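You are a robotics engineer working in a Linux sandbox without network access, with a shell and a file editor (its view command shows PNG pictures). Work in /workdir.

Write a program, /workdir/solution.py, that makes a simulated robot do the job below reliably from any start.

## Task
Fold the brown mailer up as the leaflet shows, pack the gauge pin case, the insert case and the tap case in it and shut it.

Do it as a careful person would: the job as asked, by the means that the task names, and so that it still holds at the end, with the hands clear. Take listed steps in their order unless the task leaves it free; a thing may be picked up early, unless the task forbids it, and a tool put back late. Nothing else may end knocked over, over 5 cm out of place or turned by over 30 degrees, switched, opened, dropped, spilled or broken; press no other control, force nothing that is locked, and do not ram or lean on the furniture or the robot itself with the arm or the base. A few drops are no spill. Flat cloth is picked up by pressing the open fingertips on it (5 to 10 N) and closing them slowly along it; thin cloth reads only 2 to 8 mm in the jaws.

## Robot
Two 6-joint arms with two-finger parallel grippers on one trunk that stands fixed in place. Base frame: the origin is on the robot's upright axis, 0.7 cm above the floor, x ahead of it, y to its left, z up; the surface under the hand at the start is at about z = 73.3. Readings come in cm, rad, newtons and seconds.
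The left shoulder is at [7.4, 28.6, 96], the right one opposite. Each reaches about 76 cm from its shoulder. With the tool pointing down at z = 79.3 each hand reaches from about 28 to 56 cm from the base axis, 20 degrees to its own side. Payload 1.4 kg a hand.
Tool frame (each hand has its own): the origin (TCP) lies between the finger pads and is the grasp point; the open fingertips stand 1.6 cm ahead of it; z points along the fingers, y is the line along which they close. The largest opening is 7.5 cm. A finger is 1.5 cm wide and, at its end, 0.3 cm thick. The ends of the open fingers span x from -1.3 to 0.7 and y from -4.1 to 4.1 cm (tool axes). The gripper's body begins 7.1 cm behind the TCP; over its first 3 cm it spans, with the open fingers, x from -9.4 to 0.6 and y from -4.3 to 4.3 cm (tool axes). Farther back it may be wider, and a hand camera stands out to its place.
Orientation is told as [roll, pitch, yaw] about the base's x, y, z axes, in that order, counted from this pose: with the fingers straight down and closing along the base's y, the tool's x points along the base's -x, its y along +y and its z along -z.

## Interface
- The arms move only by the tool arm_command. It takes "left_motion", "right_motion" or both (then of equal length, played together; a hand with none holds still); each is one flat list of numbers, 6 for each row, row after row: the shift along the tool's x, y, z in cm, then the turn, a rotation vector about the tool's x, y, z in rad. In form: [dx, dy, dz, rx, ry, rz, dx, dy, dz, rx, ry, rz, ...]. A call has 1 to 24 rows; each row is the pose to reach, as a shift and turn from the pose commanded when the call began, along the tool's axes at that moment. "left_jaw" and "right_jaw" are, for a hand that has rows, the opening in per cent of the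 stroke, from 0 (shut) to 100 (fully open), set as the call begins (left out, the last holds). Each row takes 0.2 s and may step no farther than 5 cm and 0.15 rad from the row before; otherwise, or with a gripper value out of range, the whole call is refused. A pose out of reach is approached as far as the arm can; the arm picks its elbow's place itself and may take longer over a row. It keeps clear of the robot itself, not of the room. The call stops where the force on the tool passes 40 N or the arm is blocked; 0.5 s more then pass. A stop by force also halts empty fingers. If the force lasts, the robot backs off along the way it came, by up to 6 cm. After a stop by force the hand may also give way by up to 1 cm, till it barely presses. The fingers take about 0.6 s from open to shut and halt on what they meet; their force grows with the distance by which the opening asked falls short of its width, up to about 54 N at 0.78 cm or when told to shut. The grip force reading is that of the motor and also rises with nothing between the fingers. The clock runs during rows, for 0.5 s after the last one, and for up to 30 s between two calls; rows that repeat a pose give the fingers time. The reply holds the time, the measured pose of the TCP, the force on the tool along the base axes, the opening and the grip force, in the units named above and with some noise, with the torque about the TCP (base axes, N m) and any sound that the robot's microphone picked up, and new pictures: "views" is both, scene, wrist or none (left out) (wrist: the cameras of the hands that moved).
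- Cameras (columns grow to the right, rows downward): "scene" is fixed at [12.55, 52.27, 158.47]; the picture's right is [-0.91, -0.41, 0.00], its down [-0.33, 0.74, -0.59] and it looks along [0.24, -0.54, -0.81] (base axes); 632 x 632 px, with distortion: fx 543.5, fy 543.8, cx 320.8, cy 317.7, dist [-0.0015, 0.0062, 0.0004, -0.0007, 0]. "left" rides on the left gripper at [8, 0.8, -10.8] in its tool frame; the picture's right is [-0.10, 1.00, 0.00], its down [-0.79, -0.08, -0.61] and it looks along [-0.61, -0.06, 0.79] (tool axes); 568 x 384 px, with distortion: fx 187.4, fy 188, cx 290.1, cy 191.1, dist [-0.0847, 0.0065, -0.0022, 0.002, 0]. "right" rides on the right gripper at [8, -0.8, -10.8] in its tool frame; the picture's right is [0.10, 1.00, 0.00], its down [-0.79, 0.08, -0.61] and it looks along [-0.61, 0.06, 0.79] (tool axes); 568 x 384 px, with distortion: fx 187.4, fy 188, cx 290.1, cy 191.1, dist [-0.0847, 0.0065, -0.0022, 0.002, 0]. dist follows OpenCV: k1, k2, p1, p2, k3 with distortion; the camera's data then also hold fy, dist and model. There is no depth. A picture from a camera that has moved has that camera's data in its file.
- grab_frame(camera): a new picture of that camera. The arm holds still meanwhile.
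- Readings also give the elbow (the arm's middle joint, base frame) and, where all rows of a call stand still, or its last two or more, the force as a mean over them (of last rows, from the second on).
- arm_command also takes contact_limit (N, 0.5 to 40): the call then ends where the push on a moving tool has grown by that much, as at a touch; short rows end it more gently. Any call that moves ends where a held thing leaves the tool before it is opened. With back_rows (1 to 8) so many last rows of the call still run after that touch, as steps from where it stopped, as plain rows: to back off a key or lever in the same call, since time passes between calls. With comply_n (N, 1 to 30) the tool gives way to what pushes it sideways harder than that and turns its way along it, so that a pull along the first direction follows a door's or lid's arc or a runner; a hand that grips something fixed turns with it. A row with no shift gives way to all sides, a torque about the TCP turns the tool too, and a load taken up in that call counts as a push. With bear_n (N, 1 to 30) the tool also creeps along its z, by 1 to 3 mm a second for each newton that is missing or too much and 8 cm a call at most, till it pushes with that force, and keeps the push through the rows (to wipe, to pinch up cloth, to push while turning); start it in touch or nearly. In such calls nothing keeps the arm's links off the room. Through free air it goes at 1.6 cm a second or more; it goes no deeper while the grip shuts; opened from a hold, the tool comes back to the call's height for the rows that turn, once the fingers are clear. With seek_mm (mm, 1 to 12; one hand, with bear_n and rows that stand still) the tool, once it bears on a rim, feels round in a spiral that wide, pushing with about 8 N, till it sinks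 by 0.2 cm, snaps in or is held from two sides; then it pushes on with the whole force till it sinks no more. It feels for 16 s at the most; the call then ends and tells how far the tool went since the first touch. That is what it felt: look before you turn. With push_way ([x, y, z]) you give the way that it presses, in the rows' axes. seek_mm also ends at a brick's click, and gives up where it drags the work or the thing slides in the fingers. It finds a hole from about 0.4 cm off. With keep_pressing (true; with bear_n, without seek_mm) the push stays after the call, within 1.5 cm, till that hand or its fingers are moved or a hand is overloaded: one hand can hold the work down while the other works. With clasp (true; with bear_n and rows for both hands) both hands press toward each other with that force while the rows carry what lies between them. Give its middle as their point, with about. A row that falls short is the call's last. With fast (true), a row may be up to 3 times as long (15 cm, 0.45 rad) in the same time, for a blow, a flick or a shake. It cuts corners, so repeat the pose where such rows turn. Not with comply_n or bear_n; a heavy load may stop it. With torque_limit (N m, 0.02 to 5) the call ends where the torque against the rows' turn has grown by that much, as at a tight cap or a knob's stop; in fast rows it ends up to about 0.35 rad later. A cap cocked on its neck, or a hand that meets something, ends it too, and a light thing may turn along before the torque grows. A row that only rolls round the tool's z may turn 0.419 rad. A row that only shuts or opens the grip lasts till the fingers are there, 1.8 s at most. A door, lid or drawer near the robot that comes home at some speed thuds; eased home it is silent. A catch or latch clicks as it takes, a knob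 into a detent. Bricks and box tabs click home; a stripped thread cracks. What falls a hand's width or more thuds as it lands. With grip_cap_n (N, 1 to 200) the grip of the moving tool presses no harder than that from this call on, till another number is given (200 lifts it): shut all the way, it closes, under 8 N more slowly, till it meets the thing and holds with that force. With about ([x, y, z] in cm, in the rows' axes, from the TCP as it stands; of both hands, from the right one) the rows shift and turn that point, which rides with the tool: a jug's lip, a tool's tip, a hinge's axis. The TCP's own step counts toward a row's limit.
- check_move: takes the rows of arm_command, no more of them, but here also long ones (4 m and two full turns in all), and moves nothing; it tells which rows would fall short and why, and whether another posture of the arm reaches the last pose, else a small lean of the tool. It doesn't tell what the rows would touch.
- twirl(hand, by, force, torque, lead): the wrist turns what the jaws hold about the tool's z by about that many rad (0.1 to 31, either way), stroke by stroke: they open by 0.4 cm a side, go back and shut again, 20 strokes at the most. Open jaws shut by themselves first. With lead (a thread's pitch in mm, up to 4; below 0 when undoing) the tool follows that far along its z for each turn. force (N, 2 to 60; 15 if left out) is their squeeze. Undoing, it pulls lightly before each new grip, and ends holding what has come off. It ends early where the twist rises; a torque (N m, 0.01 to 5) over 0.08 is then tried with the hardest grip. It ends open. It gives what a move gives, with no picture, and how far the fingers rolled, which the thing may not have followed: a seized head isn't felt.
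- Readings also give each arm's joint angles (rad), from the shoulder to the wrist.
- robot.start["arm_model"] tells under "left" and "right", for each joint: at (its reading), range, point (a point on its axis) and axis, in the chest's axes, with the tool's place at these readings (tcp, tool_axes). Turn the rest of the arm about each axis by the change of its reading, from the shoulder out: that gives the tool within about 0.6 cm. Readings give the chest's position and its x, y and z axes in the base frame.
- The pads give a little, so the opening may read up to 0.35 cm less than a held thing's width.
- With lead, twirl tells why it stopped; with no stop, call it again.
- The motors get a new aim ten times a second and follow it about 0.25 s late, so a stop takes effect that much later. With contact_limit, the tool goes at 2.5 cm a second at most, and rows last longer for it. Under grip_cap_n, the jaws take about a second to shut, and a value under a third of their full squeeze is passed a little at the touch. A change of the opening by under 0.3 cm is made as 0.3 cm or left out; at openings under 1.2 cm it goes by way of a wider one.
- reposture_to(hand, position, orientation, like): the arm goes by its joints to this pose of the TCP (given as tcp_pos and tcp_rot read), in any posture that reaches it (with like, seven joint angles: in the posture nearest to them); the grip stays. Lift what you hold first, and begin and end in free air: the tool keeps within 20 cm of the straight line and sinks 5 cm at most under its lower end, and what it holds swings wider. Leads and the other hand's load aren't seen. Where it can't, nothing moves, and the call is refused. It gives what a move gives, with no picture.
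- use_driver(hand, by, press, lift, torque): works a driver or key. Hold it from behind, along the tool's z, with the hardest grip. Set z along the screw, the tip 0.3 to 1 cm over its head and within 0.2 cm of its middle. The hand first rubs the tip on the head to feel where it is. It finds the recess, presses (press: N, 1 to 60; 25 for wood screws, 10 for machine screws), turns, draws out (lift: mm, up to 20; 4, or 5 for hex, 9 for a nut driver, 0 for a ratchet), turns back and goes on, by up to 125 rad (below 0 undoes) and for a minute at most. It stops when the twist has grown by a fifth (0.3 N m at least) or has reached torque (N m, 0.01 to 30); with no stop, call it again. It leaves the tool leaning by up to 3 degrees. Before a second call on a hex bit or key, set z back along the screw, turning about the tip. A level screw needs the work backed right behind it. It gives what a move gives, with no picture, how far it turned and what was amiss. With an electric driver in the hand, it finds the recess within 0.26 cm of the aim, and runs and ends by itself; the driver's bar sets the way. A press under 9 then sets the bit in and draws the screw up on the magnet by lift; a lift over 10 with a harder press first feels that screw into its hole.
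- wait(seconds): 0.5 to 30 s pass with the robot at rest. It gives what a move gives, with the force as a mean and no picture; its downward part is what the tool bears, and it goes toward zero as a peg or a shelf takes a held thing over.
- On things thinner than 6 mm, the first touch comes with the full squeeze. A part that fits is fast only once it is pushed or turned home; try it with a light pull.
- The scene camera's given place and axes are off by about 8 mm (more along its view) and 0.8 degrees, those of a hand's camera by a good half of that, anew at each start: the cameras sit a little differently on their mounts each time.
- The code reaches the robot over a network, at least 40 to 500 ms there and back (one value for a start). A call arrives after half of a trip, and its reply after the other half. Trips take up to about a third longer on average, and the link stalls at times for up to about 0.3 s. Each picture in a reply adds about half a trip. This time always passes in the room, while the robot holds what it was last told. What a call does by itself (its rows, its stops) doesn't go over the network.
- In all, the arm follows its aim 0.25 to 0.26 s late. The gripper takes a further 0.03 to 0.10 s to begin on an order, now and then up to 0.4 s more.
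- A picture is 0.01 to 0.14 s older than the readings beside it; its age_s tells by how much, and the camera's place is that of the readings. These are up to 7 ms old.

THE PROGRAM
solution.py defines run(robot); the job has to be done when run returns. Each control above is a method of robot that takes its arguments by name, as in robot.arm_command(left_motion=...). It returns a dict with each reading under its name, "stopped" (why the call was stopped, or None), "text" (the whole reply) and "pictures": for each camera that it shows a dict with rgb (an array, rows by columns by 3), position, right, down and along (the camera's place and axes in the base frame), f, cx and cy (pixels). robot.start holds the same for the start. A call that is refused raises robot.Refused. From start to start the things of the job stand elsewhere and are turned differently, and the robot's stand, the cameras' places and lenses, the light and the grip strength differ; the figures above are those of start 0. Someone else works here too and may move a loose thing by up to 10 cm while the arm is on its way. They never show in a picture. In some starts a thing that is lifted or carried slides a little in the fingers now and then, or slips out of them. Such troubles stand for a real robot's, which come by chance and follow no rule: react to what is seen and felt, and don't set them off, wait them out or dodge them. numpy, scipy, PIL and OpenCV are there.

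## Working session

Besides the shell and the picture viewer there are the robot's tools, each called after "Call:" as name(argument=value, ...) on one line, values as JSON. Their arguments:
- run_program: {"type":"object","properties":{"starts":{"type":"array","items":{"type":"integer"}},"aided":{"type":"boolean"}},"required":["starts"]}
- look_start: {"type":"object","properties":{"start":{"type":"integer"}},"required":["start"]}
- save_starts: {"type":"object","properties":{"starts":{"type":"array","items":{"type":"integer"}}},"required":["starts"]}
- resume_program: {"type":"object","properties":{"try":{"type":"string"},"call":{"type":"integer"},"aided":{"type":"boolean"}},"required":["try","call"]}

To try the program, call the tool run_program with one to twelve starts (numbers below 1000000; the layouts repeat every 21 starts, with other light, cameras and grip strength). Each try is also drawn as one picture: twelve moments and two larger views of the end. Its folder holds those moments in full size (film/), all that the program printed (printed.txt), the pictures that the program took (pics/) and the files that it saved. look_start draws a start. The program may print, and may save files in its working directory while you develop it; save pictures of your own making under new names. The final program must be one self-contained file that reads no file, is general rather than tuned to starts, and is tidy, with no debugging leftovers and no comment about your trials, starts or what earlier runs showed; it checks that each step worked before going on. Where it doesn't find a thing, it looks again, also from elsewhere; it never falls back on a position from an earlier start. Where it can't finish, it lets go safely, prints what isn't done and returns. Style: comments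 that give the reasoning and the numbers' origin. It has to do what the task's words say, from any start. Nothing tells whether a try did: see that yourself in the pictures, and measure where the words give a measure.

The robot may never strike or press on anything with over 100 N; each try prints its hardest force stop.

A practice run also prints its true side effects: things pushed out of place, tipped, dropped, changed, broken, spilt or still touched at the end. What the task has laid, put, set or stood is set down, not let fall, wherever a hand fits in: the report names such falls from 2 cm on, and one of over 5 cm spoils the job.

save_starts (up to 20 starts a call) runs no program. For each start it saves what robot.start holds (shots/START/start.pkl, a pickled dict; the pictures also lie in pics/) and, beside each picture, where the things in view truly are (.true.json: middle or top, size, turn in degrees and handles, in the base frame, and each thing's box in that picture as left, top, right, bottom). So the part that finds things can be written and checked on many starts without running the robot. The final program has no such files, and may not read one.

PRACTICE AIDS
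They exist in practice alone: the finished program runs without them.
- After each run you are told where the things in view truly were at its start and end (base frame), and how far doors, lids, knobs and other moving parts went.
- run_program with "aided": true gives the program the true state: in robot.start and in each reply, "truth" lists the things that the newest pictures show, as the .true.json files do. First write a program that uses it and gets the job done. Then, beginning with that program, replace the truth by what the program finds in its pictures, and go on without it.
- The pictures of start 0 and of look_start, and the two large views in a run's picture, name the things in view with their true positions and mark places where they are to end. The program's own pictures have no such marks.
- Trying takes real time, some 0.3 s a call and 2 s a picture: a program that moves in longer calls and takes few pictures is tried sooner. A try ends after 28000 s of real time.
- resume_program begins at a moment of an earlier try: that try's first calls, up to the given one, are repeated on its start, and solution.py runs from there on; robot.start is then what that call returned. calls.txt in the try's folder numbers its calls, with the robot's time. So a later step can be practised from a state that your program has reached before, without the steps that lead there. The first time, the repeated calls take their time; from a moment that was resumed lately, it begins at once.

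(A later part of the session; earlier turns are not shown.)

```bash
cd /workdir; cat src/e_plan.py; cat src/i_lid.py
```

```text
# ------------------------------------------------------------------ planning

# A stroke of work is a list of keys: a hand's pose and opening, the mailer's shape by then, and
# the other hand's pose while it holds the mailer. A way to do a stroke names the working hand,
# and makes the keys for a given mailer.
Key = namedtuple("Key", "pose opening mailer hold", defaults=(None,))
Way = namedtuple("Way", "side make")

PLACES = np.array(list(itertools.product(np.arange(30, 55, 2.0), np.arange(-24, 25, 4.0),
                                         np.radians(np.arange(-210, 31, 10)))))


def ways(make, sides=SIDE, **choices):
    return [Way(side, partial(make, **dict(zip(choices, values))))
            for values in itertools.product(*choices.values()) for side in sides]


def sided_ways(make, side, **choices):
    return ways(partial(make, side=side), [side], **choices)


def stacked(keys):
    return np.array([key.pose.p for key in keys]), np.array([key.pose.R for key in keys])


def ease(cell, side, p, R):
    """How freely an arm passes through poses (..., K): its least room at the joints' limits
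    (0.1 rad counts 1) and at the chest (1 is 2 cm). A low fingertip must be over the bench."""
    q, room = joints_for(side, p, R)
    over_bench = np.where(p[..., 2] < cell.bench.z + 0.6, cell.bench.inward(p) - 4, 9)
    result = np.minimum(10 * room, over_bench).min(-1) - 9.0 * (abs(np.diff(q[..., 5])) > 2).any(-1)
    result, some = np.array(result), result > 0
    result[some] = np.minimum(result[some], chest_gap(arm_beads(side, q[some], 0)).min(-1) - 1)
    return result


def swept(side, keys):
    """The arm's beads at each key."""
    postures = joints_for(side, *stacked(keys))[0] if keys else []
    return [arm_beads(side, q, key.opening) for q, key in zip(postures, keys)]


def margin(cell, side, keys, first=FINGER_BEADS):
    """A stroke's least room to spare, from the bead `first` on. 1 is just enough, 3 plenty."""
    result = min(ease(cell, side, *stacked(keys)), 3)
    if result > 0:
        for spheres, key in zip(swept(side, keys), keys):
            # The beads stand out a little beyond the hand, and card may be brushed.
            result = min(result, 0.5 + 2 * cell.bench_gap(spheres[first:]), 1.7 + 2 * card_gap(spheres[first:], key.mailer),
                         gap_between(spheres, cell.obstacles["leaflet"]) - 1)
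    return result


def holding(keys):
    """The same stroke as the holding hand sees it."""
    return [Key(key.hold, 0.3, key.mailer) for key in keys if key.hold]


def working(keys):
    return [key for key in keys if key.pose]


def joint_margin(cell, side, keys):
    """The margin of both hands, between them, and between the mailer and the leaflet."""
    result, both = margin(cell, side, working(keys)), [key for key in working(keys) if key.hold]
    if both and result > 0:
        gaps = map(gap_between, swept(side, both), swept(OTHER[side], holding(both)))
        result = min(result, margin(cell, OTHER[side], holding(keys)), min(gaps) - ARM_GAP - 0.5)
    if result > 0:
        gaps = [card_gap(cell.obstacles["leaflet"], key.mailer) for key in keys]
        result = min(result, 1.5 + min(gaps) - min(gaps[0], 0.5))
    return result


def ranked(cell, options, mailer):
    """(margin, way) for the ways that will do, the best first."""
    rated = [(joint_margin(cell, way.side, way.make(mailer)), way) for way in options]
    return sorted((pair for pair in rated if pair[0] >= 1), key=lambda pair: -min(pair[0], 2.5))


def will_do(cell, options, mailer):
    return any(joint_margin(cell, way.side, way.make(mailer)) > 1.3 for way in options)


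def carried_to(mailer, places, points):
    """Where points that ride with the mailer come to lie for each of its places."""
    spin = turn((places[:, 2:] - mailer.place[2]) * UP)
    return (points - mailer.p * [1, 1, 0]) @ spin.transpose(0, 2, 1) + places[:, None] * [1, 1, 0], spin


def ease_at(cell, side, keys, places):
    if not keys:
        return 9
    p, R = stacked(keys)
    p, spin = carried_to(cell.mailer, places, p)
    return ease(cell, side, p, spin[:, None] @ R)


def outline_beads(mailer, places):
    points = carried_to(mailer, places, mailer.spread(EDGE_POINT[::6], EDGE_PANEL[::6]))[0]
    return np.concatenate([points, 0.5 + 0 * points[..., :1]], -1)


def standing_room(cell, mailer, places):
    """How well the mailer stays on the bench and off the leaflet at each place; 1 is enough."""
    room = cell.bench.inward(carried_to(mailer, places, mailer.point([BLANK_MIDDLE / 2]))[0][:, 0]) - 7.5
    if mailer.angles["back wall"] > 70:
        corners = carried_to(mailer, places, mailer.point(PANELS["floor"].outline))[0]
        room = cell.bench.inward(corners).min(-1) - 1.5
    return np.minimum(room, [gap_between(spheres, cell.obstacles["leaflet"][::6]) + 0.3
                             for spheres in outline_beads(mailer, places)])


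def arrange(cell, *strokes):
    """The best way to do the first stroke, with no case in its path. If there is none, the mailer
    is moved, to a place that suits the other strokes as well if that can be."""
    for attempt in range(16):
        mailer = cell.mailer
        here = ranked(cell, strokes[0], mailer)
        if here:
            way = here[cell.failures // 2 % len(here)][1]   # each way gets two tries
            side, keys = way.side, way.make(mailer)
            hands = [*swept(side, working(keys)), *swept(OTHER[side], holding(keys))]
            if make_room(cell, hands, [key.mailer for key in keys]):
                continue
            return way
        room = np.minimum(standing_room(cell, mailer, PLACES) + 1, 3)
        for options in strokes:
            some, best = room > 1, 0
            for way in options:
                keys = way.make(mailer)
                best = np.maximum(best, np.minimum(ease_at(cell, way.side, working(keys), PLACES[some]),
                                                   ease_at(cell, OTHER[way.side], holding(keys), PLACES[some])))
            room[some] = np.minimum(room[some], best)
        cost = norm((PLACES - mailer.place)[:, :2]) / 12 + abs(wrap(PLACES[:, 2] - mailer.place[2])) - 1.5 * room
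        order = [k for k in np.argsort(cost) if room[k] > 1.2]
        goal = next((PLACES[k] for k in order[:30] + order[30::5]
                     if all(will_do(cell, options, mailer.put(PLACES[k])) for options in strokes)), None)
        if goal is not None:
            (carry if mailer.angles["front wall"] > 70 else drag)(cell, goal)
        elif len(strokes) > 1:
            strokes = strokes[:-1]
        else:
            break
    raise Trouble("the mailer cannot be brought within reach")


def watching(cell, side, target, swing):
    """A pose high up, with the arm swung so many degrees inward, whose camera faces the target."""
    out = vec(cosd(swing), -SIDE[side] * sind(swing), 0)
    tip = SHOULDER * [1, SIDE[side], 0] + 32 * out + (cell.bench.z + 23) * UP
    sight = unit((target - tip) * [1, 1, 0])
    return Pose(tip, axes(0.25 * out + 0.25 * sight - UP, -sight - 0.7 * out))


def stand_by(cell, side, keys=(), target=None):
    """Takes an idle hand out of the way of the other hand's keys, to where it can watch."""
    others = np.vstack([cell.beads(OTHER[side]), *swept(OTHER[side], keys)])
    for swing in range(20, -70, -15):
        pose = watching(cell, side, cell.mailer.p if target is None else target, swing)
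        spheres = swept(side, [Key(pose, STROKE, None)])[0]
        if min([gap_between(spheres, others) - ARM_GAP - 2, cell.work_gap(spheres, cell.mailer)]
               + [cell.work_gap(spheres, key.mailer) for key in keys]) > 3:
            break
    if apart(pose, cell.pose(side))[0] > 2:
        cell.travel(side, pose)


def approach(cell, way, flap=None):
    """Brings a hand to its first key, and corrects it by what the cameras see from there, where they
    also tell a flap's angle best. Returns the keys for the mailer as it now lies."""
    before, keys = cell.mailer, way.make(cell.mailer)
    cell.travel(way.side, keys[0].pose, None if len(cell.arms[way.side].load) else keys[0].opening)
    look(cell, *[anywhere(flap, before.angles[flap] - 27, before.angles[flap] + 18)] if flap else [])
    if flap:
        keys = way.make(before.bent({flap: cell.mailer.angles[flap]}))
    fresh = way.make(cell.mailer)
    if apart(fresh[0].pose, keys[0].pose)[0] > 1.5:
        raise Trouble("the mailer is not where it was")
    cell.move({way.side: [fresh[0].pose]})
    cell.settle(way.side)
    return fresh


def follow(cell, side, keys, speed=4.0, **options):
    if not cell.move({side: [key.pose for key in keys]}, speed, **options):
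        raise Trouble(f"the {side} hand was stopped")


def withdraw(cell, side, far=3.0, opening=None):
    """Takes the load off a hand and draws it back along its fingers."""
    goal = cell.arms[side].goal
    if opening is not None:
        cell.move({side: [shifted(goal, 0)]}, 8)
        cell.grip(side, opening)
        cell.arms[side].anchor = None
    cell.move({side: [shifted(goal, 0), shifted(goal, -far * goal.R[:, 2])]}, 8)


def let_go(cell, side):
    withdraw(cell, side, 4, 2.6)


# Where the jaws pinch a long wall or its ear: how far along, and how steeply the fingers come in.
Grasp = namedtuple("Grasp", "panel along slant camera")


def grasp_pose(mailer, grasp, back=0.0, press=0.0, balance=0.0):
    """The hand on a wall. It presses the floor onto the bench `balance` in from that wall's crease."""
    s = 1 if "back" in grasp.panel else -1
    fingers = vec(-grasp.camera * cosd(grasp.slant), -s * sind(grasp.slant), 0)
    pose = mailer.pose(vec(grasp.along, s * (HALF_DEPTH + 3.4), 0) - back * fingers, fingers, (grasp.camera, 0, 0),
                       panel=grasp.panel)
    answer = mailer.point((np.clip(grasp.along, -9, 9), s * (HALF_DEPTH - balance), 0))
    return Pose(pose.p, pose.R, -press * UP, np.cross(answer - pose.p, -press * UP))


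def pinch(cell, side):
    if cell.grip(side, 0, grip_cap_n=200) < 0.12:   # card reads 0.26
        let_go(cell, side)
        raise Trouble(f"the {side} hand has missed the card")


def riding(pose, panel, before, after):
    """A pose that keeps its place on a panel while the mailer changes."""
    origin, M = before.frames[panel]
    return after.pose((pose.p - origin) @ M, pose.R[:, 2] @ M, pose.R[:, 0] @ M, panel=panel)


def squared(mailer):
    return mailer.bent({"front wall": 90})


def hold_keys(mailer, grasp):
    """The first keys of a two-handed stroke: the holder comes down on the front wall and sets it upright."""
    return [Key(None, 0, shape, grasp_pose(shape, grasp, back))
            for shape, back in ((mailer, 4), (mailer, 0), (squared(mailer), 0))]


def take_hold(cell, way):
    """The other hand pinches the front wall. Returns the way that is left for the working hand."""
    holder = OTHER[way.side]
    stand_by(cell, way.side, holding(way.make(cell.mailer)))
    keys = approach(cell, Way(holder, lambda mailer: [key._replace(opening=2.6) for key in holding(way.make(mailer))]))
    follow(cell, holder, keys[1:2])
    pinch(cell, holder)
    cell.arms[holder].anchor = keys[2].pose
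    follow(cell, holder, keys[2:3])
    cell.settle(holder, within=0.2)
    cell.tracker.assume({"front wall": 90}, 1.5)
    look(cell, shift=1.5)
    return Way(way.side, lambda mailer: working(way.make(mailer)))


# ------------------------------------------------------------------ moving the mailer

DRAG_PRESS = 8.0        # clearly more than the joints' friction
BENCH_FRICTION = 0.5
DRAG_SPOTS = [vec(x, y, HALF_CARD) for x, y in ((-19, 0), (19, 0), (-12.5, 0), (12.5, 0), (0, 0), (-6, -8), (6, -8),
                                                (-6, 8), (6, 8), (-6, 17), (6, 17), (0, 24))]


def upright(side, tip, push=(0, 0, 0)):
    """The hand pointing down with its camera toward its shoulder; far out it leans to reach."""
    out = (tip - SHOULDER * [1, SIDE[side], 1]) * [1, 1, 0]
    lean = np.clip((norm(out) - 36) * 1.5, 0, 50)
    return Pose(tip, axes(sind(lean) * unit(out) - cosd(lean) * UP, -out), vec(*push))


def drag_keys(side, mailer, places, spot):
    tips = carried_to(mailer, places, mailer.point([spot]))[0][:, 0]
    pushes = DRAG_PRESS * (BENCH_FRICTION * unit(np.gradient(tips, axis=0)) - UP)
    poses = [upright(side, tips[0] + 2 * UP), upright(side, tips[0]), upright(side, tips[0], -DRAG_PRESS * UP)]
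    poses += [upright(side, tip, push) for tip, push in zip(tips, pushes)]
    poses += [upright(side, tips[-1], -DRAG_PRESS * UP), upright(side, tips[-1]), upright(side, tips[-1] + 3 * UP)]
    return [Key(pose, 0, mailer.put(place)) for pose, place in zip(poses, [places[0]] * 3 + [*places] + [places[-1]] * 3)]


def legs_toward(cell, goal):
    """Rows of places that lead toward a goal and keep the mailer on the bench, the longest first."""
    mailer = cell.mailer
    start, end = mailer.point(BLANK_MIDDLE), mailer.put(goal).point(BLANK_MIDDLE)
    swing = wrap(goal[2] - mailer.place[2])
    least = min(standing_room(cell, mailer, mailer.place[None])[0] - 0.3, 0)
    detours = sorted(itertools.product((-8, -4, 0, 4, 8), (-12, -6, 0, 6, 12), [0]), key=norm)
    for limit, detour in [(2.4, detours[0]), *itertools.product((1.3, 0.9, 0.5, 0.0), detours)]:
        shares = np.linspace(0, 1, 6)[:, None]
        yaws = mailer.place[2] + np.clip(swing, -limit, limit) * shares
        places = start + (end + detour - start) * shares - turn(yaws * UP) @ BLANK_MIDDLE
        places[:, 2:] = yaws
        if standing_room(cell, mailer, places).min() >= least and norm((places[-1] - places[0]) * [1, 1, 15]) > 0.5:
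            yield places


def plan_drag(cell, goal):
    """The longest drag toward a place that two fingertips can make: its places, and both hands' keys."""
    mailer = cell.mailer
    spots = [spot for spot in DRAG_SPOTS if mailer.distance(mailer.point(spot)).min() < 0.1]
    for places in legs_toward(cell, goal):
        strokes = {side: [drag_keys(side, mailer, places, spot) for spot in spots] for side in SIDE}
        strokes = [[(keys, swept(side, keys)) for keys in strokes[side] if margin(cell, side, keys, TIP_BEADS) > 1]
                   for side in SIDE]
        pairs = [(norm(left[1].pose.p - right[1].pose.p), left, right)
                 for (left, own), (right, other) in itertools.product(*strokes)
                 if min(map(gap_between, own, other)) > ARM_GAP + 2]
        span, left, right = max(pairs, key=lambda pair: pair[0], default=(0, 0, 0))
        if span > 17:   # wide enough to turn the blank with little force
            return places, {"left": left, "right": right}
    raise Trouble("the blank cannot be dragged from where it lies")


def drag(cell, goal):
    places, strokes = plan_drag(cell, goal)
    if make_room(cell, [], [*map(cell.mailer.put, places)]):
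        return
    print('  drag',cell.mailer.place*[1,1,57.3],places[-1]*[1,1,57.3],'goal',goal*[1,1,57.3])
    for side in sorted(SIDE, key=lambda side: -gap_between(swept(side, strokes[side])[0], cell.beads(OTHER[side]))):
        cell.travel(side, strokes[side][0].pose, 0)
    look(cell)
    if norm((cell.mailer.place - places[0]) * [1, 1, 0]) + 20 * abs(wrap(cell.mailer.place - places[0])[2]) < 1.5:
        cell.move({side: [key.pose for key in keys] for side, keys in strokes.items()}, 7)
        cell.tracker.expect(cell.mailer.put(places[-1]), 2)
        look(cell, shift=4)
        tell(cell,f'dragged {cell.match:.2f}')


def carry_keys(mailer, places, lift, along, slant, camera):
    grasp = Grasp("front wall", along, slant, camera)
    shapes = [mailer, mailer, mailer, *map(mailer.put, places[1:]), *[mailer.put(places[-1])] * 2]
    course = [(4, 0), (0, 0), *[(0, lift)] * len(places), (0, 0), (4, 0)]
    return [Key(shifted(grasp_pose(shape, grasp, back), up * UP), 2.6, shape) for shape, (back, up) in zip(shapes, course)]


def carry(cell, goal):
    """Once the front wall stands, one hand slides the mailer by it. It chatters on the bench, which
    makes cases in it wander, so with those it goes slowly and with its front lifted."""
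    lift, speed = (1.5, 2) if cell.inside else (0, 8)
    for places in legs_toward(cell, goal):
        options = ways(partial(carry_keys, places=places, lift=lift), slant=(75, 60, 90), along=(-4, 4), camera=(-1, 1))
        for _, way in ranked(cell, options, cell.mailer)[:1]:
            if make_room(cell, swept(way.side, way.make(cell.mailer)), [*map(cell.mailer.put, places)]):
                return
            print('  carry',way.side,{k:v for k,v in way.make.keywords.items() if k!='places'},places[-1]*[1,1,57.3],'goal',goal*[1,1,57.3])
            stand_by(cell, OTHER[way.side], way.make(cell.mailer))
            keys = approach(cell, way)
            follow(cell, way.side, keys[1:2])
            pinch(cell, way.side)
            follow(cell, way.side, keys[2:-1], speed); hand(cell,way.side,'carried')
            let_go(cell, way.side)
            cell.tracker.expect(keys[-1].mailer, 2)
            look(cell, shift=3)
            tell(cell,f'carried {cell.match:.2f}')
            return
    raise Trouble("the mailer cannot be carried from where it stands")


# ------------------------------------------------------------------ the lid

TUCK = "tuck flap"
# The flap is either free or held by the front wall.
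LID_STATES = [{"lid": lid, TUCK: tuck} for lid in range(-5, 92, 4) for tuck in (48, 66, 179 - lid) if tuck < 112]


def wring(cell, side, keys):
    """Pinches card at the second key, folds it, and lets it come back by the last four."""
    follow(cell, side, keys[1:2])
    cell.settle(side, within=0.3)
    pinch(cell, side)
    follow(cell, side, keys[2:-4], 6)
    cell.wait(DWELL); hand(cell,side,'top'); snap(cell,'top',side,OTHER[side],'scene')
    follow(cell, side, keys[-4:-1], 7)
    withdraw(cell, side, 4.5, keys[-1].opening)
    expect_rest(cell, keys[-5].mailer)


def wing_keys(mailer, side, lean, top=160):
    """Pinches a wing from above and turns it against the lid. The hand presses the mailer onto the
    bench the harder the farther it turns, so that the mailer does not turn along."""
    name, s = side + " lid wing", SIDE[side]
    fingers = vec(s * sind(lean), -cosd(lean), 0)

    def key(angle, opening, back=0.0, press=0.0):
        shape = mailer.bent({name: angle, TUCK: mailer.angles[TUCK] - np.interp(angle, (115, top), (0, 35))})
        pose = shape.pose(vec(-12.3 * s, 17.5, 0) - back * fingers, fingers, (-s, 0, 0), panel=name)
        lever = mailer.point((-np.interp(angle, (0, 90, top), (10, 6.5, 4)) * s, HALF_DEPTH, 0)) - pose.p
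        return Key(Pose(pose.p, pose.R, -press * UP, np.cross(lever, -press * UP)), opening, shape)

    # The wrist cannot follow a wing that is bent back; the jaws go astride it as if it were not.
    start = max(mailer.angles[name], 0)
    bent_back = mailer.point((-12.3 * s, 17.5, 0), name) - key(start, 0).pose.p
    keys = [Key(shifted(key(start, 0, back).pose, bent_back), 3.2, mailer) for back in (4, 0)]
    keys += [key(angle, 0.3, press=np.interp(angle, (40, 90, 130), (3, 6, 12))) for angle in np.linspace(start, top, 9)[1:]]
    return keys + [key(130, 0.3), key(100, 0.3), key(94, 2.2), key(94, 2.2, 4)]


def wing_ways(side):
    return sided_ways(wing_keys, side, lean=(42,))


def fold_wing(cell, side):
    way = arrange(cell, wing_ways(side)); print('  wing',way.side,way.make.keywords)
    stand_by(cell, OTHER[side], way.make(cell.mailer))
    wring(cell, side, approach(cell, way, side + " lid wing"))
    cell.tracker.assume({"lid": cell.mailer.angles["lid"], TUCK: -5}, 6)
    look(cell, anywhere(side + " lid wing", -20, 120), shift=2); tell(cell,f'{cell.match:.2f}')


def tuck_keys(mailer, side, slant, sway, held):
    """Pinches the flap from the side and turns it forward, while the lid sways back. It is to rest
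    well short of square: only then does it press on the front wall and keep the lid shut."""
    s, lid, tuck = SIDE[side], mailer.angles["lid"], mailer.angles[TUCK]
    fingers = vec(s * cosd(slant), -sind(slant), 0)

    def key(lid, tuck, opening, back=0.0):
        shape = mailer.bent({"lid": lid, TUCK: tuck})
        tip = vec(-4.1 * s, PANELS[TUCK].crease + 2.9, 0) - back * fingers   # so the fingers pass the wing
        return Key(shape.pose(tip, fingers, (0, -1, 0), panel=TUCK), opening, shape)

    keys = [key(lid, tuck, 3.0, 5), key(lid, tuck, 3.0)]
    keys += [key(*angles, 0.3) for angles in np.linspace((lid, tuck), (-sway, 123), 6)[1:]]
    return with_hold(keys + [key(-20, 85, 0.3), key(10, 61, 0.3), key(-6, 68, 2.6), key(-6, 68, 2.6, 5)], mailer, held)


def tuck_ways():
    return [way for side in SIDE for way in sided_ways(tuck_keys, side, sway=(38, 48), slant=(48, 56), held=holds(side))]


def fold_tuck(cell):
    way = arrange(cell, tuck_ways(), lid_ways()); print('  tuck',way.make.keywords)
    wring(cell, way.side, approach(cell, take_hold(cell, way)))
    let_go(cell, OTHER[way.side])
    cell.tracker.assume({"lid": -6}, 6)
    look(cell, anywhere(TUCK, 0, 100), anywhere(way.side + " lid wing", 69, 96), shift=1.5); tell(cell,f'{cell.match:.2f}')


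def nudge_keys(mailer, side, slant, camera):
    """A folded wing that has been brushed stays where it was left. Under 85 degrees it lands on
    the side wall, so a fingertip pushes it well in, from where it springs back to square."""
    name, s = side + " lid wing", SIDE[side]
    R = mailer.R @ axes((s * cosd(slant), 0, -sind(slant)), (0, 0, camera))
    return [Key(Pose(mailer.bent({name: angle}).point((-12.5 * s, 17.8, 0), name), R), 0,
                mailer.bent({name: max(angle, 90)})) for angle in (40, 80, 120, 80, 40)]


def nudge_wing(cell, side):
    way = arrange(cell, sided_ways(nudge_keys, side, slant=(35, 50), camera=(1, -1))); print('  nudge',way.make.keywords)
    stand_by(cell, OTHER[side], way.make(cell.mailer))
    follow(cell, side, approach(cell, way)[1:])
    cell.tracker.assume({side + " lid wing": 89})


def lid_keys(mailer, camera, lean, firm, tucked=118):
    """One fingertip on the flap draws the lid forward. The other lands on the lid, and the jaws bend the
    flap till its edge passes inside the front wall (104 degrees at least). That finger then shuts the lid."""
    crease, start = PANELS[TUCK].crease, (mailer.angles["lid"], mailer.angles[TUCK])

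    def key(shape, tip, finger, tilt, opening, press=0.0, inward=0.0):
        """The tip is that of the front finger (-1) or of the back one (1); they point `tilt` to the back."""
        lid = shape.angles["lid"]
        push = inward * vec(0, sind(lid), -cosd(lid)) - press * vec(0, cosd(lid), sind(lid))
        fingers = cosd(lean) * vec(0, sind(tilt), -cosd(tilt)) - vec(camera * sind(lean), 0, 0)
        middle = tip - finger * opening / 2 * vec(0, cosd(tilt), sind(tilt)) - 0.5 * abs(sind(lean)) * fingers
        return Key(mailer.pose(middle, fingers, (camera, 0, 0), push), opening, shape)

    def touches(lid, tuck):
        shape = mailer.bent({"lid": lid, TUCK: tuck})
        points = [shape.point((0, crease + along, -HALF_CARD), panel) for along, panel in ((3.5, TUCK), (-3.5, "lid"))]
        return shape, *((points - mailer.p) @ mailer.R)

    def astride(lid, tuck, press=0.0, inward=0.0, lift=0.0):
        shape, front, back = touches(lid, tuck)
        return key(shape, front + lift * UP, -1, max(lid + tuck / 2 - 90, -5), norm(back - front), press, inward)

    def on_lid(lid, tilt, opening, press=0.0):
        shape, _, back = touches(lid, 180 - lid)
        return key(shape, back, 1, tilt, opening, press)

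    # Without a firm push toward the hinge, the jaws would squeeze the corner out instead of bending it.
    keys = [astride(*start, lift=3)] + [astride(*values) for values in np.linspace((*start, 0, 0), (30, 92, 2, 0.6 * firm), 4)]
    keys += [astride(32, 105, 2, firm)] + [astride(33, tucked, 2, firm)] * 4
    keys += [astride(45, tucked, 2, 2), astride(57, tucked, 2, 1), astride(75, tucked, 3)]
    # In the end the idle finger is high and wide of the front wall, where it would bear the press.
    keys += [on_lid(79, 25, 4.2, 4), on_lid(83, 10, 4.9, 4), on_lid(86, 0, 5.8, 5), on_lid(90, -6, 7.0, 9)]
    return keys + [keys[-1]._replace(pose=shifted(keys[-1].pose, 4 * UP))]


def lid_ways(firm=3.5):
    return ways(lid_keys, lean=(0, 20, -20), camera=(1, -1), firm=[firm])


def press_keys(mailer, camera, lean):
    *_, light, firm, above = lid_keys(mailer, camera, lean, 0)
    return [above, light, firm, above]


def press_home(cell, side, keys):
    work_jaws(cell, side, keys[:-1])
    cell.wait(DWELL)
    follow(cell, side, keys[-1:])
    cell.tracker.assume({"lid": 90, TUCK: 90}, 3); snap(cell,'up')
    stand_by(cell, side)
    # On a shut mailer so many edges run side by side that the panels' shades tell more than a fit.
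    cell.tracker.choose(look(cell, LID_STATES, shift=1.5), LID_STATES); tell(cell,f'{cell.match:.2f}')


def tuck_in(cell):
    for attempt in range(4 * (cell.mailer.angles["lid"] < 15)):
        arrange(cell, lid_ways())
        if not tidy(cell):
            break
    for side in SIDE:
        if cell.mailer.angles["lid"] < 35 and (cell.failures % 2 or cell.mailer.angles[side + " lid wing"] < 85):
            with suppress(Trouble):
                nudge_wing(cell, side)
    way = arrange(cell, lid_ways(3.5 + 0.5 * cell.failures)); print('  lid',way.side,way.make.keywords)
    side = way.side
    stand_by(cell, OTHER[side], way.make(cell.mailer))
    keys = approach(cell, way)
    work_jaws(cell, side, keys[1:-7]); snap(cell,'squeezed',OTHER[side],'scene')
    # Half shut, the lid has hardly taken a set yet. A hand that is off its course by now tells
    # that a wing has caught or that the flap has slipped.
    if norm(((cell.pose(side).p - keys[-8].pose.p) @ cell.mailer.R)[1:]) > 1 + 0.15 * cell.failures:
        work_jaws(cell, side, keys[4::-1])
        raise Trouble("the lid's flaps would not go in")
    press_home(cell, side, keys[-7:])


def shut_lid(cell):
    """From 70 degrees on the flaps are inside the walls, and the lid only needs pressing."""
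    if cell.mailer.angles["lid"] < 70:
        tuck_in(cell)
    if 70 <= cell.mailer.angles["lid"] < 89 or globals().get('REPRESS'):
        way = arrange(cell, ways(press_keys, lean=(0, 20, -20), camera=(1, -1))); print('  press',way.side,way.make.keywords)
        stand_by(cell, OTHER[way.side], way.make(cell.mailer))
        press_home(cell, way.side, approach(cell, way)[1:])
```

```bash
cd /workdir; sed -n 1,80p src/g_sides.py; cat src/y_job.py; cat dev/shv.py; cat dev/xa.py dev/xr.py dev/xs.py
```

```text
# ------------------------------------------------------------------ the ears and side walls

def holds(side):
    """Where the other hand may hold the front wall, well away from the working one."""
    s = SIDE[side]
    return [Grasp("front wall", 5.0 * s, slant, camera * s) for slant, camera in ((60, 1), (45, 1), (110, -1))]


def hem_keys(mailer, flap, hand, top):
    """Folds a flap far over with little load on the rest of the mailer. With the jaws open, one
    finger sweeps it past the upright and moves in over it; the jaws then shut on flap and parent,
    till the flap stands at `top` degrees. hand(angle) gives the point of the crease that the
    finger circles and, in the floor's axes, the hand's axes."""
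    parent, outward = PANELS[flap][:2]
    opening, inward, start = 5.3, 3.0, mailer.angles[flap]
    gap = inward * np.tan(np.radians(180 - top)) + 2 * HALF_CARD

    def key(out, over, angle, jaws=opening, back=0.0):
        """out and over place the leading finger's pad, at the corner that is 0.35 ahead of its tip."""
        at, R = hand(angle)
        R = mailer.R @ R
        leading = R[:, 1] * np.sign(R[:, 1] @ mailer.frames[parent][1][:, 2])
        tip = mailer.point(at + (out + 0.35) * outward + over * UP, parent) - jaws / 2 * leading - back * R[:, 2]
        return Key(Pose(tip, R), jaws, mailer.bent({flap: max(angle, start)}))

    behind = 5 * sind(min(start, -10)) - 1.4
    keys = [key(4.2, behind, -30, back=3), key(4.2, behind, -30)]
    keys += [key(4.15 * cosd(angle), 4.15 * sind(angle) - 0.4, angle) for angle in (0, 30, 60, 90)]
    keys += [key(-2, 3.5, 120), key(-inward, 3, 130), key(-inward, gap - HALF_CARD, top, gap), key(-inward, 3, 130)]
    return keys + [key(1.5, 3, 90), key(3, 3, 90, back=4)]


def hem(cell, way, flap):
    side = way.side
    keys = approach(cell, way, flap)
    follow(cell, side, keys[1:-4])
    cell.settle(side, within=0.25); hand(cell,side,'over')
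    follow(cell, side, keys[-4:-3], 1, jaws={side: keys[-4].opening}, grip_cap_n=15)
    cell.wait(DWELL); hand(cell,side,'squeezed'); snap(cell,'squeezed',side)
    follow(cell, side, keys[-3:], 6, jaws={side: keys[-1].opening})
    expect_rest(cell, keys[-4].mailer)


def with_hold(keys, mailer, held):
    return hold_keys(mailer, held) + [key._replace(hold=grasp_pose(squared(key.mailer), held)) for key in keys]


def ear_keys(mailer, side, wall, camera, roll, held):
    """The sweep goes by the ear's lower corner. Pushed higher up, the ear would tip its wall over
    and jam on the side wall."""
    s, up, shape = SIDE[side], PANELS[wall + " wall"].outward, squared(mailer)
    # The fingers' heels have to clear the side wall and the bench, and the wrist the lid's wing.
    course = {"front": ((1.7, 1.25, 1.5, 3.1), (54, 53, 52, 44)), "back": ((2.2, 1.55, 1.5, 2.8), (56, 55, 52, 39))}[wall]
    dip = 3 * max(cosd(shape.angles[wall + " wall"]), 0)   # the sweep starts 3 behind a wall that may lean

    def hand(angle):
        height, slant = (np.interp(angle, (-30, 0, 50, 110), values) for values in course)
        height += np.interp(angle, (-30, 0), (dip, 0))
        return (vec(-9.5 * s, 0, 0) + (HALF_DEPTH + height) * up,
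                axes((s * cosd(slant), 0, -sind(slant)), (0, -roll, camera)))

    return with_hold(hem_keys(shape, f"{side} {wall} ear", hand, 148), mailer, held)


def ear_ways(side, wall):
    return sided_ways(partial(ear_keys, wall=wall), side, camera=(1, -1), roll=(0, 0.15), held=holds(side))


def side_fold(side, outer, top, inner):
    return {side + " outer wall": outer, side + " wall top": top, side + " inner wall": inner}


LOCKED = (89.6, 86, 93)   # the tabs bottom out before the wall's top is quite level


def side_states(side):
    """A side wall is either locked or has sprung back."""
    sprung = [side_fold(side, outer, 0.6 * roll, roll) for outer in range(0, 61, 6) for roll in (0, 20, 45, 65)]


# ------------------------------------------------------------------ the job

# A step is worked at till it is seen to be done. Its doubts are those to look into after trouble.
Step = namedtuple("Step", "what done work doubts")
ATTEMPTS = 8


def folded_to(name, least):
    return lambda cell: cell.mailer.angles[name] > least


def job():
    """The steps in the leaflet's order. The cases go in before the lid's flaps bar the way."""
    def crease(name, least, work, low=-20):
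        return Step("fold the " + name, folded_to(name, least), work, [anywhere(name, low, 110)])

    yield Step("find the mailer", lambda cell: cell.surveyed, survey, [])
    for name in CASES:
        yield Step("find the " + name, lambda cell, name=name: name in cell.cases, partial(seek_case, name=name), [])
    yield Step("pry the front wall up", folded_to("front wall", PRIED), pry, [anywhere("front wall", 0, 60)])
    yield crease("front wall", 74, partial(fold_wall, wall="front", options=front_ways()), 0)
    yield Step("fold the back wall", folded_to("back wall", 74), raise_back_wall,
               [anywhere("front wall", 30, 100), anywhere("back wall", 0, 110)])
    for side, wall in itertools.product(SIDE, ("front", "back")):
        yield crease(f"{side} {wall} ear", 68, partial(fold_ear, side=side, wall=wall))
    for side in SIDE:
        yield Step(f"lock the {side} side wall", folded_to(side + " outer wall", 80), partial(fold_side, side=side), [side_states(side)])
    for name in [*SLOTS] * 2:   # a later case may shift an earlier one
        yield Step("pack the " + name, partial(is_packed, name=name), partial(pack, name=name), [])
    for side in SIDE:
        yield crease(side + " lid wing", 86, partial(fold_wing, side=side))
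    yield crease(TUCK, 48, fold_tuck)
    yield Step("shut the lid", folded_to("lid", 85), shut_lid, [LID_STATES])


def seek_case(cell, name):
    """Looks over the bench from one place after another till a case is seen."""
    for x, y, swing in ((48, 28, 10), (48, 46, -20), (66, 15, 20), (40, 0, 35), (30, 40, -45)):
        for side in sorted(SIDE, key=lambda side: -SIDE[side] * cell.cases.get(name, cell.mailer).p[1]):
            try:
                cell.travel(side, watching(cell, side, vec(x, SIDE[side] * y, 0), swing))
            except Trouble:
                continue
            if find_case(cell, cell.views(side), name):
                tellcase(cell,name)
                return
    raise Trouble(f"the {name} is nowhere to be seen")


def find_cases(cell, views):
    for name in CASES:
        if name not in cell.inside and not find_case(cell, views, name):
            seek_case(cell, name)


def clear_hands(cell):
    """Lets go of everything, the holding hand last and only once the mailer is back on the bench."""
    for side in sorted(SIDE, key=lambda side: cell.arms[side].anchor is not None):
        arm = cell.arms[side]
        if arm.case and cell.grip(side, 0) > 1.1:
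            put_aside(cell, side)
        arm.load, arm.case = np.zeros((0, 4)), None
        if arm.anchor:
            cell.move({side: [arm.anchor]})
        if arm.anchor or cell.clearance(side, cell.joints(side), arm.opening) < 1:
            withdraw(cell, side, 4, max(arm.opening, 2.4))
    cell.tracker.reset(cell.tracker.AT["lift"], 0, 0.002)
    for side in sorted(SIDE, key=lambda side: -SIDE[side] * cell.pose(side).p[1]):
        stand_by(cell, side)


def carry_out(cell, step):
    """True once the step is done. After a try that seems to have failed the hands stand back,
    and everything is looked at afresh."""
    for cell.failures in range(ATTEMPTS):
        try:
            if cell.failures and cell.surveyed:
                clear_hands(cell)
                find_cases(cell, look(cell, *step.doubts, shift=3)); tell(cell,f'recovered {cell.match:.2f}')
            if not step.done(cell):
                step.work(cell); mark(cell,step.what)
            if step.done(cell) and (cell.match > 0.5 or cell.failures):
                return True
        except Trouble as trouble:
            print(f"{step.what}: {trouble}"); print('TROUBLE',traceback.format_exc().count('\n'),[l.split(' in ')[-1] for l in traceback.format_exc().split('\n') if 'File' in l])
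    return False
exec(open('dbg.py').read())
c=state('65_124',827)
def shove_keys(mailer, spot, side, out, lean, camera, held):
    fingers = unit((SIDE[side] * np.tan(np.radians(out)), np.tan(np.radians(lean)), -1))
    return with_hold([Key(mailer.pose(spot - back * fingers, fingers, camera), 0, mailer) for back in (6, 0)], mailer, held)
import collections,time
for side,spot in (('left',(-3.6,1.3)),('left',(-3.6,2.2)),('left',(-5,1.5)),('right',(-1,1.5))):
    O=sided_ways(partial(shove_keys,spot=vec(*spot,1.8)),side,out=(0,10,20,30,40),lean=(25,35,45),camera=((1,0,0),(-1,0,0),(0,-1,0),(1,-1,0),(-1,-1,0)),held=holds(side))
    cnt=collections.Counter(); ok=[]
    for pl in [(x,y,a) for x in (36,42,48) for y in (-12,0,12) for a in (-130,-90,-50)]:
        r=ranked(c,O,c.mailer.put(vec(pl[0],pl[1],np.radians(pl[2]))))
        if r: ok.append(pl)
        cnt.update({(w.make.keywords['out'],w.make.keywords['lean'],w.make.keywords['camera'][:2],w.make.keywords['held'].slant) for m,w in r if m>1.3})
    print(side,spot,len(ok),cnt.most_common(9))
def main(c):
    S=list(job()); first=0
    if 'STATE' in globals():
        first=c.stage if hasattr(c,'stage3') else c.stage+4+(c.stage>0); c.surveyed=True
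    c.stage3=1
    for k,step in list(enumerate(S))[first:globals().get('LAST',99)]:
        if k: c.stage=k
        if not carry_out(c,step): print('GAVE UP',step.what); break
    else: print('DONE')
    clear_hands(c)
REPRESS=1
def main(c):
    S=list(job()); first=0
    if 'STATE' in globals():
        first=c.stage if hasattr(c,'stage3') else c.stage+4+(c.stage>0); c.surveyed=True
    c.stage3=1
    for k,step in list(enumerate(S))[first:globals().get('LAST',99)]:
        if k: c.stage=k
        if not carry_out(c,step): print('GAVE UP',step.what); break
    else: print('DONE')
    clear_hands(c)
def main(c):
    S=list(job()); first=0
    if 'STATE' in globals():
        first=c.stage if hasattr(c,'stage3') else c.stage+4+(c.stage>0); c.surveyed=True
    c.stage3=1
    for k,step in list(enumerate(S))[first:globals().get('LAST',99)]:
        if k: c.stage=k
        if not carry_out(c,step): print('GAVE UP',step.what); break
    else: print('DONE')
    clear_hands(c)

SNAP=1
ATTEMPTS=1
```

```bash
cd /workdir; cat src/c_motion.py
```

```text
# ------------------------------------------------------------------ moving

# The joints are springs with friction. Each stops short of its aim by LAG (rad) and gives way
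# by 1 rad for STIFFNESS (N cm), so aims are set ahead by the lag and by the load to be borne.
LAG = vec(5.5, 20, 14, 14, 13.5, 13) / 1000
STIFFNESS = vec(8000, 8000, 8000, 1200, 1000, 1000)
FINGERS_DOWN = np.diag([-1.0, 1.0, -1.0])
CHEST_LOW, CHEST_HIGH = vec(-10, -42, 84), vec(16, 42, 89.5)
ARM_GAP = 2.0   # the robot refuses to bring its arms much nearer to each other than this


def between(a, b, share):
    return Pose(a.p + (b.p - a.p) * share, a.R @ turn(turn_of(a.R.T @ b.R) * share),
                a.push + (b.push - a.push) * share, a.twist + (b.twist - a.twist) * share)


def apart(a, b):
    return norm(a.p - b.p), norm(turn_of(a.R.T @ b.R))


def shifted(pose, by):
    return Pose(pose.p + by, pose.R)


def gap_between(spheres, others):
    centres = spheres[..., :3]
    square = dot(centres, centres)[..., None] - 2 * centres @ others[:, :3].T + dot(others[:, :3], others[:, :3])
    return ((np.sqrt(abs(square)) - others[:, 3]).min(-1, initial=99) - spheres[..., 3]).min(-1)


def card_gap(spheres, mailer):
    return (mailer.distance(spheres[..., :3]).min(-1) - spheres[..., 3]).min(-1, initial=99)


def chest_gap(spheres):
    return (norm(spheres[..., :3] - np.clip(spheres[..., :3], CHEST_LOW, CHEST_HIGH)) - spheres[..., 3]).min(-1)


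class Arm:
    """What one arm reads, where it is wanted, and what it has been told for that."""

    def __init__(self, side, reply):
        self.side = side
        self.read(reply)
        self.told = self.goal = self.reading
        self.loaded = self.q.copy()
        self.heading = np.zeros(6)
        self.lead = np.array([-LAG, LAG])
        self.load = np.zeros((0, 4))   # beads of a case in the jaws, in the tip's axes
        self.case = None               # its name, and the slant of the grip
        self.anchor = None             # where the hand took hold of the mailer

    def read(self, reply):
        R = Rotation.from_euler("xyz", reply[self.side + "_tcp_rot"]).as_matrix() @ FINGERS_DOWN
        self.reading = Pose(reply[self.side + "_tcp_pos"] + TIP * R[:, 2], R)
        self.q = np.delete(reply[self.side + "_joint angles"], 2)   # the third entry is no real joint
        self.opening = reply[self.side + "_gripper_width"]
        self.force = np.array(reply[self.side + "_wrist_force"])

    def ahead(self):
        return self.lead.mean(0) + self.heading * (self.lead[1] - self.lead[0]) / 2

    def aim_for(self, goal, offset):
        """The pose to command next so that the hand truly comes to the goal."""
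        q, room = joints_for(self.side, goal.p, goal.R)
        if room < -0.03:
            raise Trouble(f"the {self.side} hand cannot reach {goal.p.round()}")
        loaded = q - offset + jacobian(self.side, q).T @ np.r_[goal.push, goal.twist] / STIFFNESS
        self.heading = np.clip(self.heading + (loaded - self.loaded) / 0.003, -1, 1)
        self.loaded, self.goal = loaded, goal
        return Pose(*chain(self.side, np.clip(loaded + self.ahead(), Q_LOW + 0.01, Q_HIGH - 0.01))[:2])

    def learn(self, in_the_open):
        """Corrects the lead by what is still missing after a move. A miss too large for friction means
        a touch; in the open it means that the robot, after a stop, counts from a pose of its own."""
        miss = self.loaded - self.q
        if abs(miss).max() < 0.03:
            self.lead += 0.8 * miss * [self.heading < -0.9, self.heading > 0.9]
            middle = np.clip(self.lead.mean(0), -0.025, 0.025)
            half = np.clip((self.lead[1] - self.lead[0]) / 2, 0.5 * LAG, 1.8 * LAG)
            self.lead = np.array([middle - half, middle + half])
        elif in_the_open:
            self.lead = np.array([-LAG, LAG])
            self.told = Pose(*chain(self.side, self.q + self.ahead())[:2])


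class Cell:
    """The robot together with what is known of its surroundings."""

    def __init__(self, robot):
        self.robot = robot
        self.arms = {side: Arm(side, robot.start) for side in SIDE}
        self.tracker = Tracker(robot.start, {side: arm.reading for side, arm in self.arms.items()})
        self.bench = self.tracker.bench
        self.obstacles = {"leaflet": np.zeros((0, 4))}
        self.cases, self.inside = {}, {}
        self.free = np.ones(PLAN.shape[:2], bool)   # where on the bench things may lie
        self.match = 0.0                            # how much of the mailer's outline the last look found
        self.surveyed = False
        self.clicks = 0
        self.failures = 0                           # of the step in hand
        self.take(robot.start)

    @property
    def mailer(self):
        return self.tracker.mailer

    def take(self, reply):
        self.reply = reply
        self.clicks += "click" in reply["text"]
        for side, arm in self.arms.items():
            arm.read(reply)

    def joints(self, side):
        return self.arms[side].q + self.tracker.offset(side)

    def pose(self, side):
        """Where the hand truly is, as far as is known."""
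        return Pose(*chain(side, self.joints(side))[:2])

    def beads(self, side):
        return arm_beads(side, self.joints(side), self.arms[side].opening)

    def views(self, *cameras):
        for side, arm in self.arms.items():
            self.tracker.moved_to(side, arm.q)
        spheres = np.vstack([self.beads(side) for side in SIDE])
        return [self.tracker.view(name, self.robot.grab_frame(camera=name)["pictures"][name], spheres)
                for name in cameras or ("left", "right", "scene")]

    def move(self, paths, speed=5.0, jaws=None, **options):
        """Takes hands along straight lines through their lists of poses, in step, at so many
        cm/s (a radian counts as 14 cm). jaws gives openings in cm. False if the robot stopped."""
        jaws = jaws or {}
        legs = max(len(path) for path in paths.values())
        aims = {side: [self.arms[side].told] for side in paths}
        for leg in range(legs):
            ends = {side: (self.arms[side].goal, path[min(leg, len(path) - 1)]) for side, path in paths.items()}
            length = max(max(apart(a, b)[0] + 0.3 * norm(a.push - b.push), 14 * apart(a, b)[1])
                         for a, b in ends.values())
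            count = int(length / (0.2 * speed)) + 1
            for share in np.arange(1, count + 1) / count:
                steps = {side: (aims[side][-1], self.arms[side].aim_for(between(a, b, share), self.tracker.offset(side)))
                         for side, (a, b) in ends.items()}
                # A row may step 5 cm and 0.15 rad at most.
                parts = int(max(max(apart(a, b)[0] / 4.5, apart(a, b)[1] / 0.135) for a, b in steps.values())) + 1
                for side, (a, b) in steps.items():
                    aims[side] += [between(a, b, k / parts) for k in range(1, parts + 1)]
        aims = {side: rows[1:] for side, rows in aims.items()}
        while any(aims.values()):
            # Rotation vectors get ambiguous near half a turn, so a call turns by 2 rad at most.
            count = min([24] + [k for side, rows in aims.items() for k, row in enumerate(rows[:24])
                                if apart(self.arms[side].told, row)[1] > 2])
            if not self.send({side: rows[:count] for side, rows in aims.items()}, jaws, options):
                return False
            aims, jaws = {side: rows[count:] for side, rows in aims.items()}, {}
        return True

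    def send(self, aims, jaws, options):
        call = {side + "_jaw": float(np.clip(100 * opening / STROKE, 0, 100)) for side, opening in jaws.items()}
        for side, rows in aims.items():
            p, R = self.arms[side].told[:2]
            call[side + "_motion"] = [float(v) for row in rows for v in np.r_[
                (row.p - TIP * row.R[:, 2] - p + TIP * R[:, 2]) @ R, turn_of(R.T @ row.R)]]
        try:
            self.take(self.robot.arm_command(**call, **options))
        except self.robot.Refused as refusal:
            raise Trouble(f"a move was refused: {refusal}") from refusal
        # A row that falls short ends the call, and the robot counts on from as far as it got.
        short = re.search(r"(\w+) hand out of reach.*?row (\d+)(?:.*?short by ([\d.]+) cm)?", self.reply["text"])
        for side, rows in aims.items():
            arm = self.arms[side]
            before, arm.told = [arm.told, *rows[:short and int(short[2])]][-2:]
            if short and short[1] == side:
                missing = float(short[3] or 99) + 0.01
                arm.told = between(arm.told, before, missing / max(apart(arm.told, before)[0], missing))
            if self.reply["stopped"]:
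                arm.told = arm.reading
            if short or self.reply["stopped"]:
                arm.goal, arm.loaded = self.pose(side), arm.q
        return not (short or self.reply["stopped"])

    def grip(self, side, opening, **options):
        """Sets the jaws and gives them a second."""
        self.move({side: [self.arms[side].goal] * 4}, jaws={side: opening}, **options)
        return self.arms[side].opening

    def wait(self, seconds):
        self.take(self.robot.wait(seconds=seconds))

    def settle(self, *sides, within=0.12):
        """Works off what friction has left of a move through free air."""
        for attempt in range(4):
            off = [side for side in sides if apart(self.pose(side), self.arms[side].goal)[0] > within]
            for side in off:
                arm = self.arms[side]
                arm.learn(self.clearance(side, self.joints(side), arm.opening) > 2)
                wanted = joints_for(side, *arm.goal[:2])[0] - self.tracker.offset(side)
                arm.heading = np.where(abs(wanted - arm.q) > 0.002, np.sign(wanted - arm.q), arm.heading)
                arm.loaded = wanted
            if not off:
                return
            self.move({side: [self.arms[side].goal] * 2 for side in off})

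    def clearance(self, side, q, opening):
        """The least gap between an arm at the postures q and all else."""
        spheres = arm_beads(side, q, opening, self.arms[side].load)
        other_arm = self.beads(OTHER[side]) + [0, 0, 0, ARM_GAP - 1.5]
        other_arm[-UPPER_BEADS:, 3] += 3   # the robot gives its elbows a wider berth
        others = np.vstack([other_arm, *self.obstacles.values()])
        return np.min([chest_gap(spheres), gap_between(spheres, others), self.work_gap(spheres, self.mailer)], 0)

    def bench_gap(self, spheres):
        return (spheres[..., 2] - spheres[..., 3]).min(-1) - self.bench.z

    def work_gap(self, spheres, mailer):
        return np.minimum(self.bench_gap(spheres), card_gap(spheres, mailer))

    def route(self, side, start, end, opening, berth=2.5):
        """Postures from start to end that keep a berth from everything, except next to the two ends."""
        tight = self.clearance(side, np.array([start, end]), opening)

        def line(a, b, step=0.035):
            return np.linspace(a, b, int(norm((a - b) * [1, 1, 1, 0.6, 0.5, 0.3]) / step) + 2)

        def free(a, b):
            for q in (line(a, b, 0.15), line(a, b)):
                need = np.minimum(tight[0] + 2 * berth * norm(q - start), tight[1] + 2 * berth * norm(q - end)) - 0.4
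                if (self.clearance(side, q, opening) < np.minimum(need, berth)).any():
                    return False
            return True

        # Two trees of free straight lines grow from the ends till one line joins them. A branch
        # either swings the joints or just shifts the hand, which is the way out of a narrow spot.
        rng = np.random.default_rng(0)
        trees, way = ([[start]], [[end]]), [start, end] if free(start, end) else None
        for attempt in range(500):
            if way:
                break
            own, other = trees[attempt % 2], trees[1 - attempt % 2]
            branch = own[rng.integers(len(own))]
            toward = (PARKED, (start + end) / 2)[rng.integers(2)]
            q = branch[-1] + (toward - branch[-1]) * rng.random() + rng.normal(0, rng.uniform(0.05, 0.45), 6)
            if rng.random() < 0.4:
                p, R = chain(side, branch[-1])[:2]
                q = joints_for(side, p + rng.normal(0, 3, 3), R)[0]
            q = np.clip(q, Q_LOW + (0.08, 0.08, 0.3, 0.08, 0.08, 0.08), Q_HIGH - 0.08)
            if free(branch[-1], q):
                own.append(branch + [q])
                partner = min(other, key=lambda known: norm(known[-1] - q))
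                if free(q, partner[-1]):
                    way = (own[-1] + partner[::-1])[::1 - 2 * (attempt % 2)]
        if not way and berth > 1:
            return self.route(side, start, end, opening, berth - 0.8)
        if not way:
            raise Trouble(f"no free way for the {side} hand")
        k = 1
        while k < len(way) - 1:
            if free(way[k - 1], way[k + 1]):
                del way[k]
            else:
                k += 1
        return np.concatenate([line(a, b, 0.06)[1:] for a, b in zip(way, way[1:])])

    def doorstep(self, side, pose, opening):
        """A pose with more room round it than a tight one has, a straight step away."""
        ways = unit([-pose.R[:, 2], *(way for way in itertools.product((-1, 0, 1), (-1, 0, 1), (0, 1)) if any(way))])
        q, room = joints_for(side, pose.p + ways[:, None] * np.linspace(0, 3.5, 6)[:, None], pose.R)
        gaps = np.where(room > 0, self.clearance(side, q, opening), -9)
        best = np.argmax(gaps.mean(1) + 3 * gaps[:, 1:].min(1))
        return shifted(pose, 3.5 * ways[best]) if gaps[best, 0] < min(3, gaps[best, -1] - 0.5) else pose

    def travel(self, side, goal, opening=None):
        """Takes a hand through free air to a pose, around whatever is in the way."""
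        arm, here = self.arms[side], self.pose(side)
        q, room = joints_for(side, goal.p, goal.R)
        if room < 0:
            raise Trouble(f"the {side} hand cannot reach {goal.p.round()}")
        width = max(arm.opening, opening or 0)
        first, last = self.doorstep(side, here, arm.opening), self.doorstep(side, goal, width)
        start, end = (np.clip(joints_for(side, pose.p, pose.R)[0], Q_LOW, Q_HIGH) for pose in (first, last))
        way = chain(side, self.route(side, start, end, width))
        self.tracker.moved_to(side, q - self.tracker.offset(side))
        legs = [([first], 8, {})] * (first is not here)
        legs += [([Pose(p, R) for p, R in zip(way.p, way.R)], 22, {} if opening is None else {side: opening})]
        for path, speed, jaws in legs + [([goal], 8, {})] * (last is not goal):
            if not self.move({side: path}, speed, jaws):
                raise Trouble(f"the {side} hand was stopped on its way")
        self.settle(side, within=0.8)


# A posture high up on the arm's own side, from which its camera overlooks the middle of the bench.
PARKED = joints_for("left", vec(37, 17, 97), axes((0.3, -0.45, -1), (-0.6, 1, 0)))[0]
```

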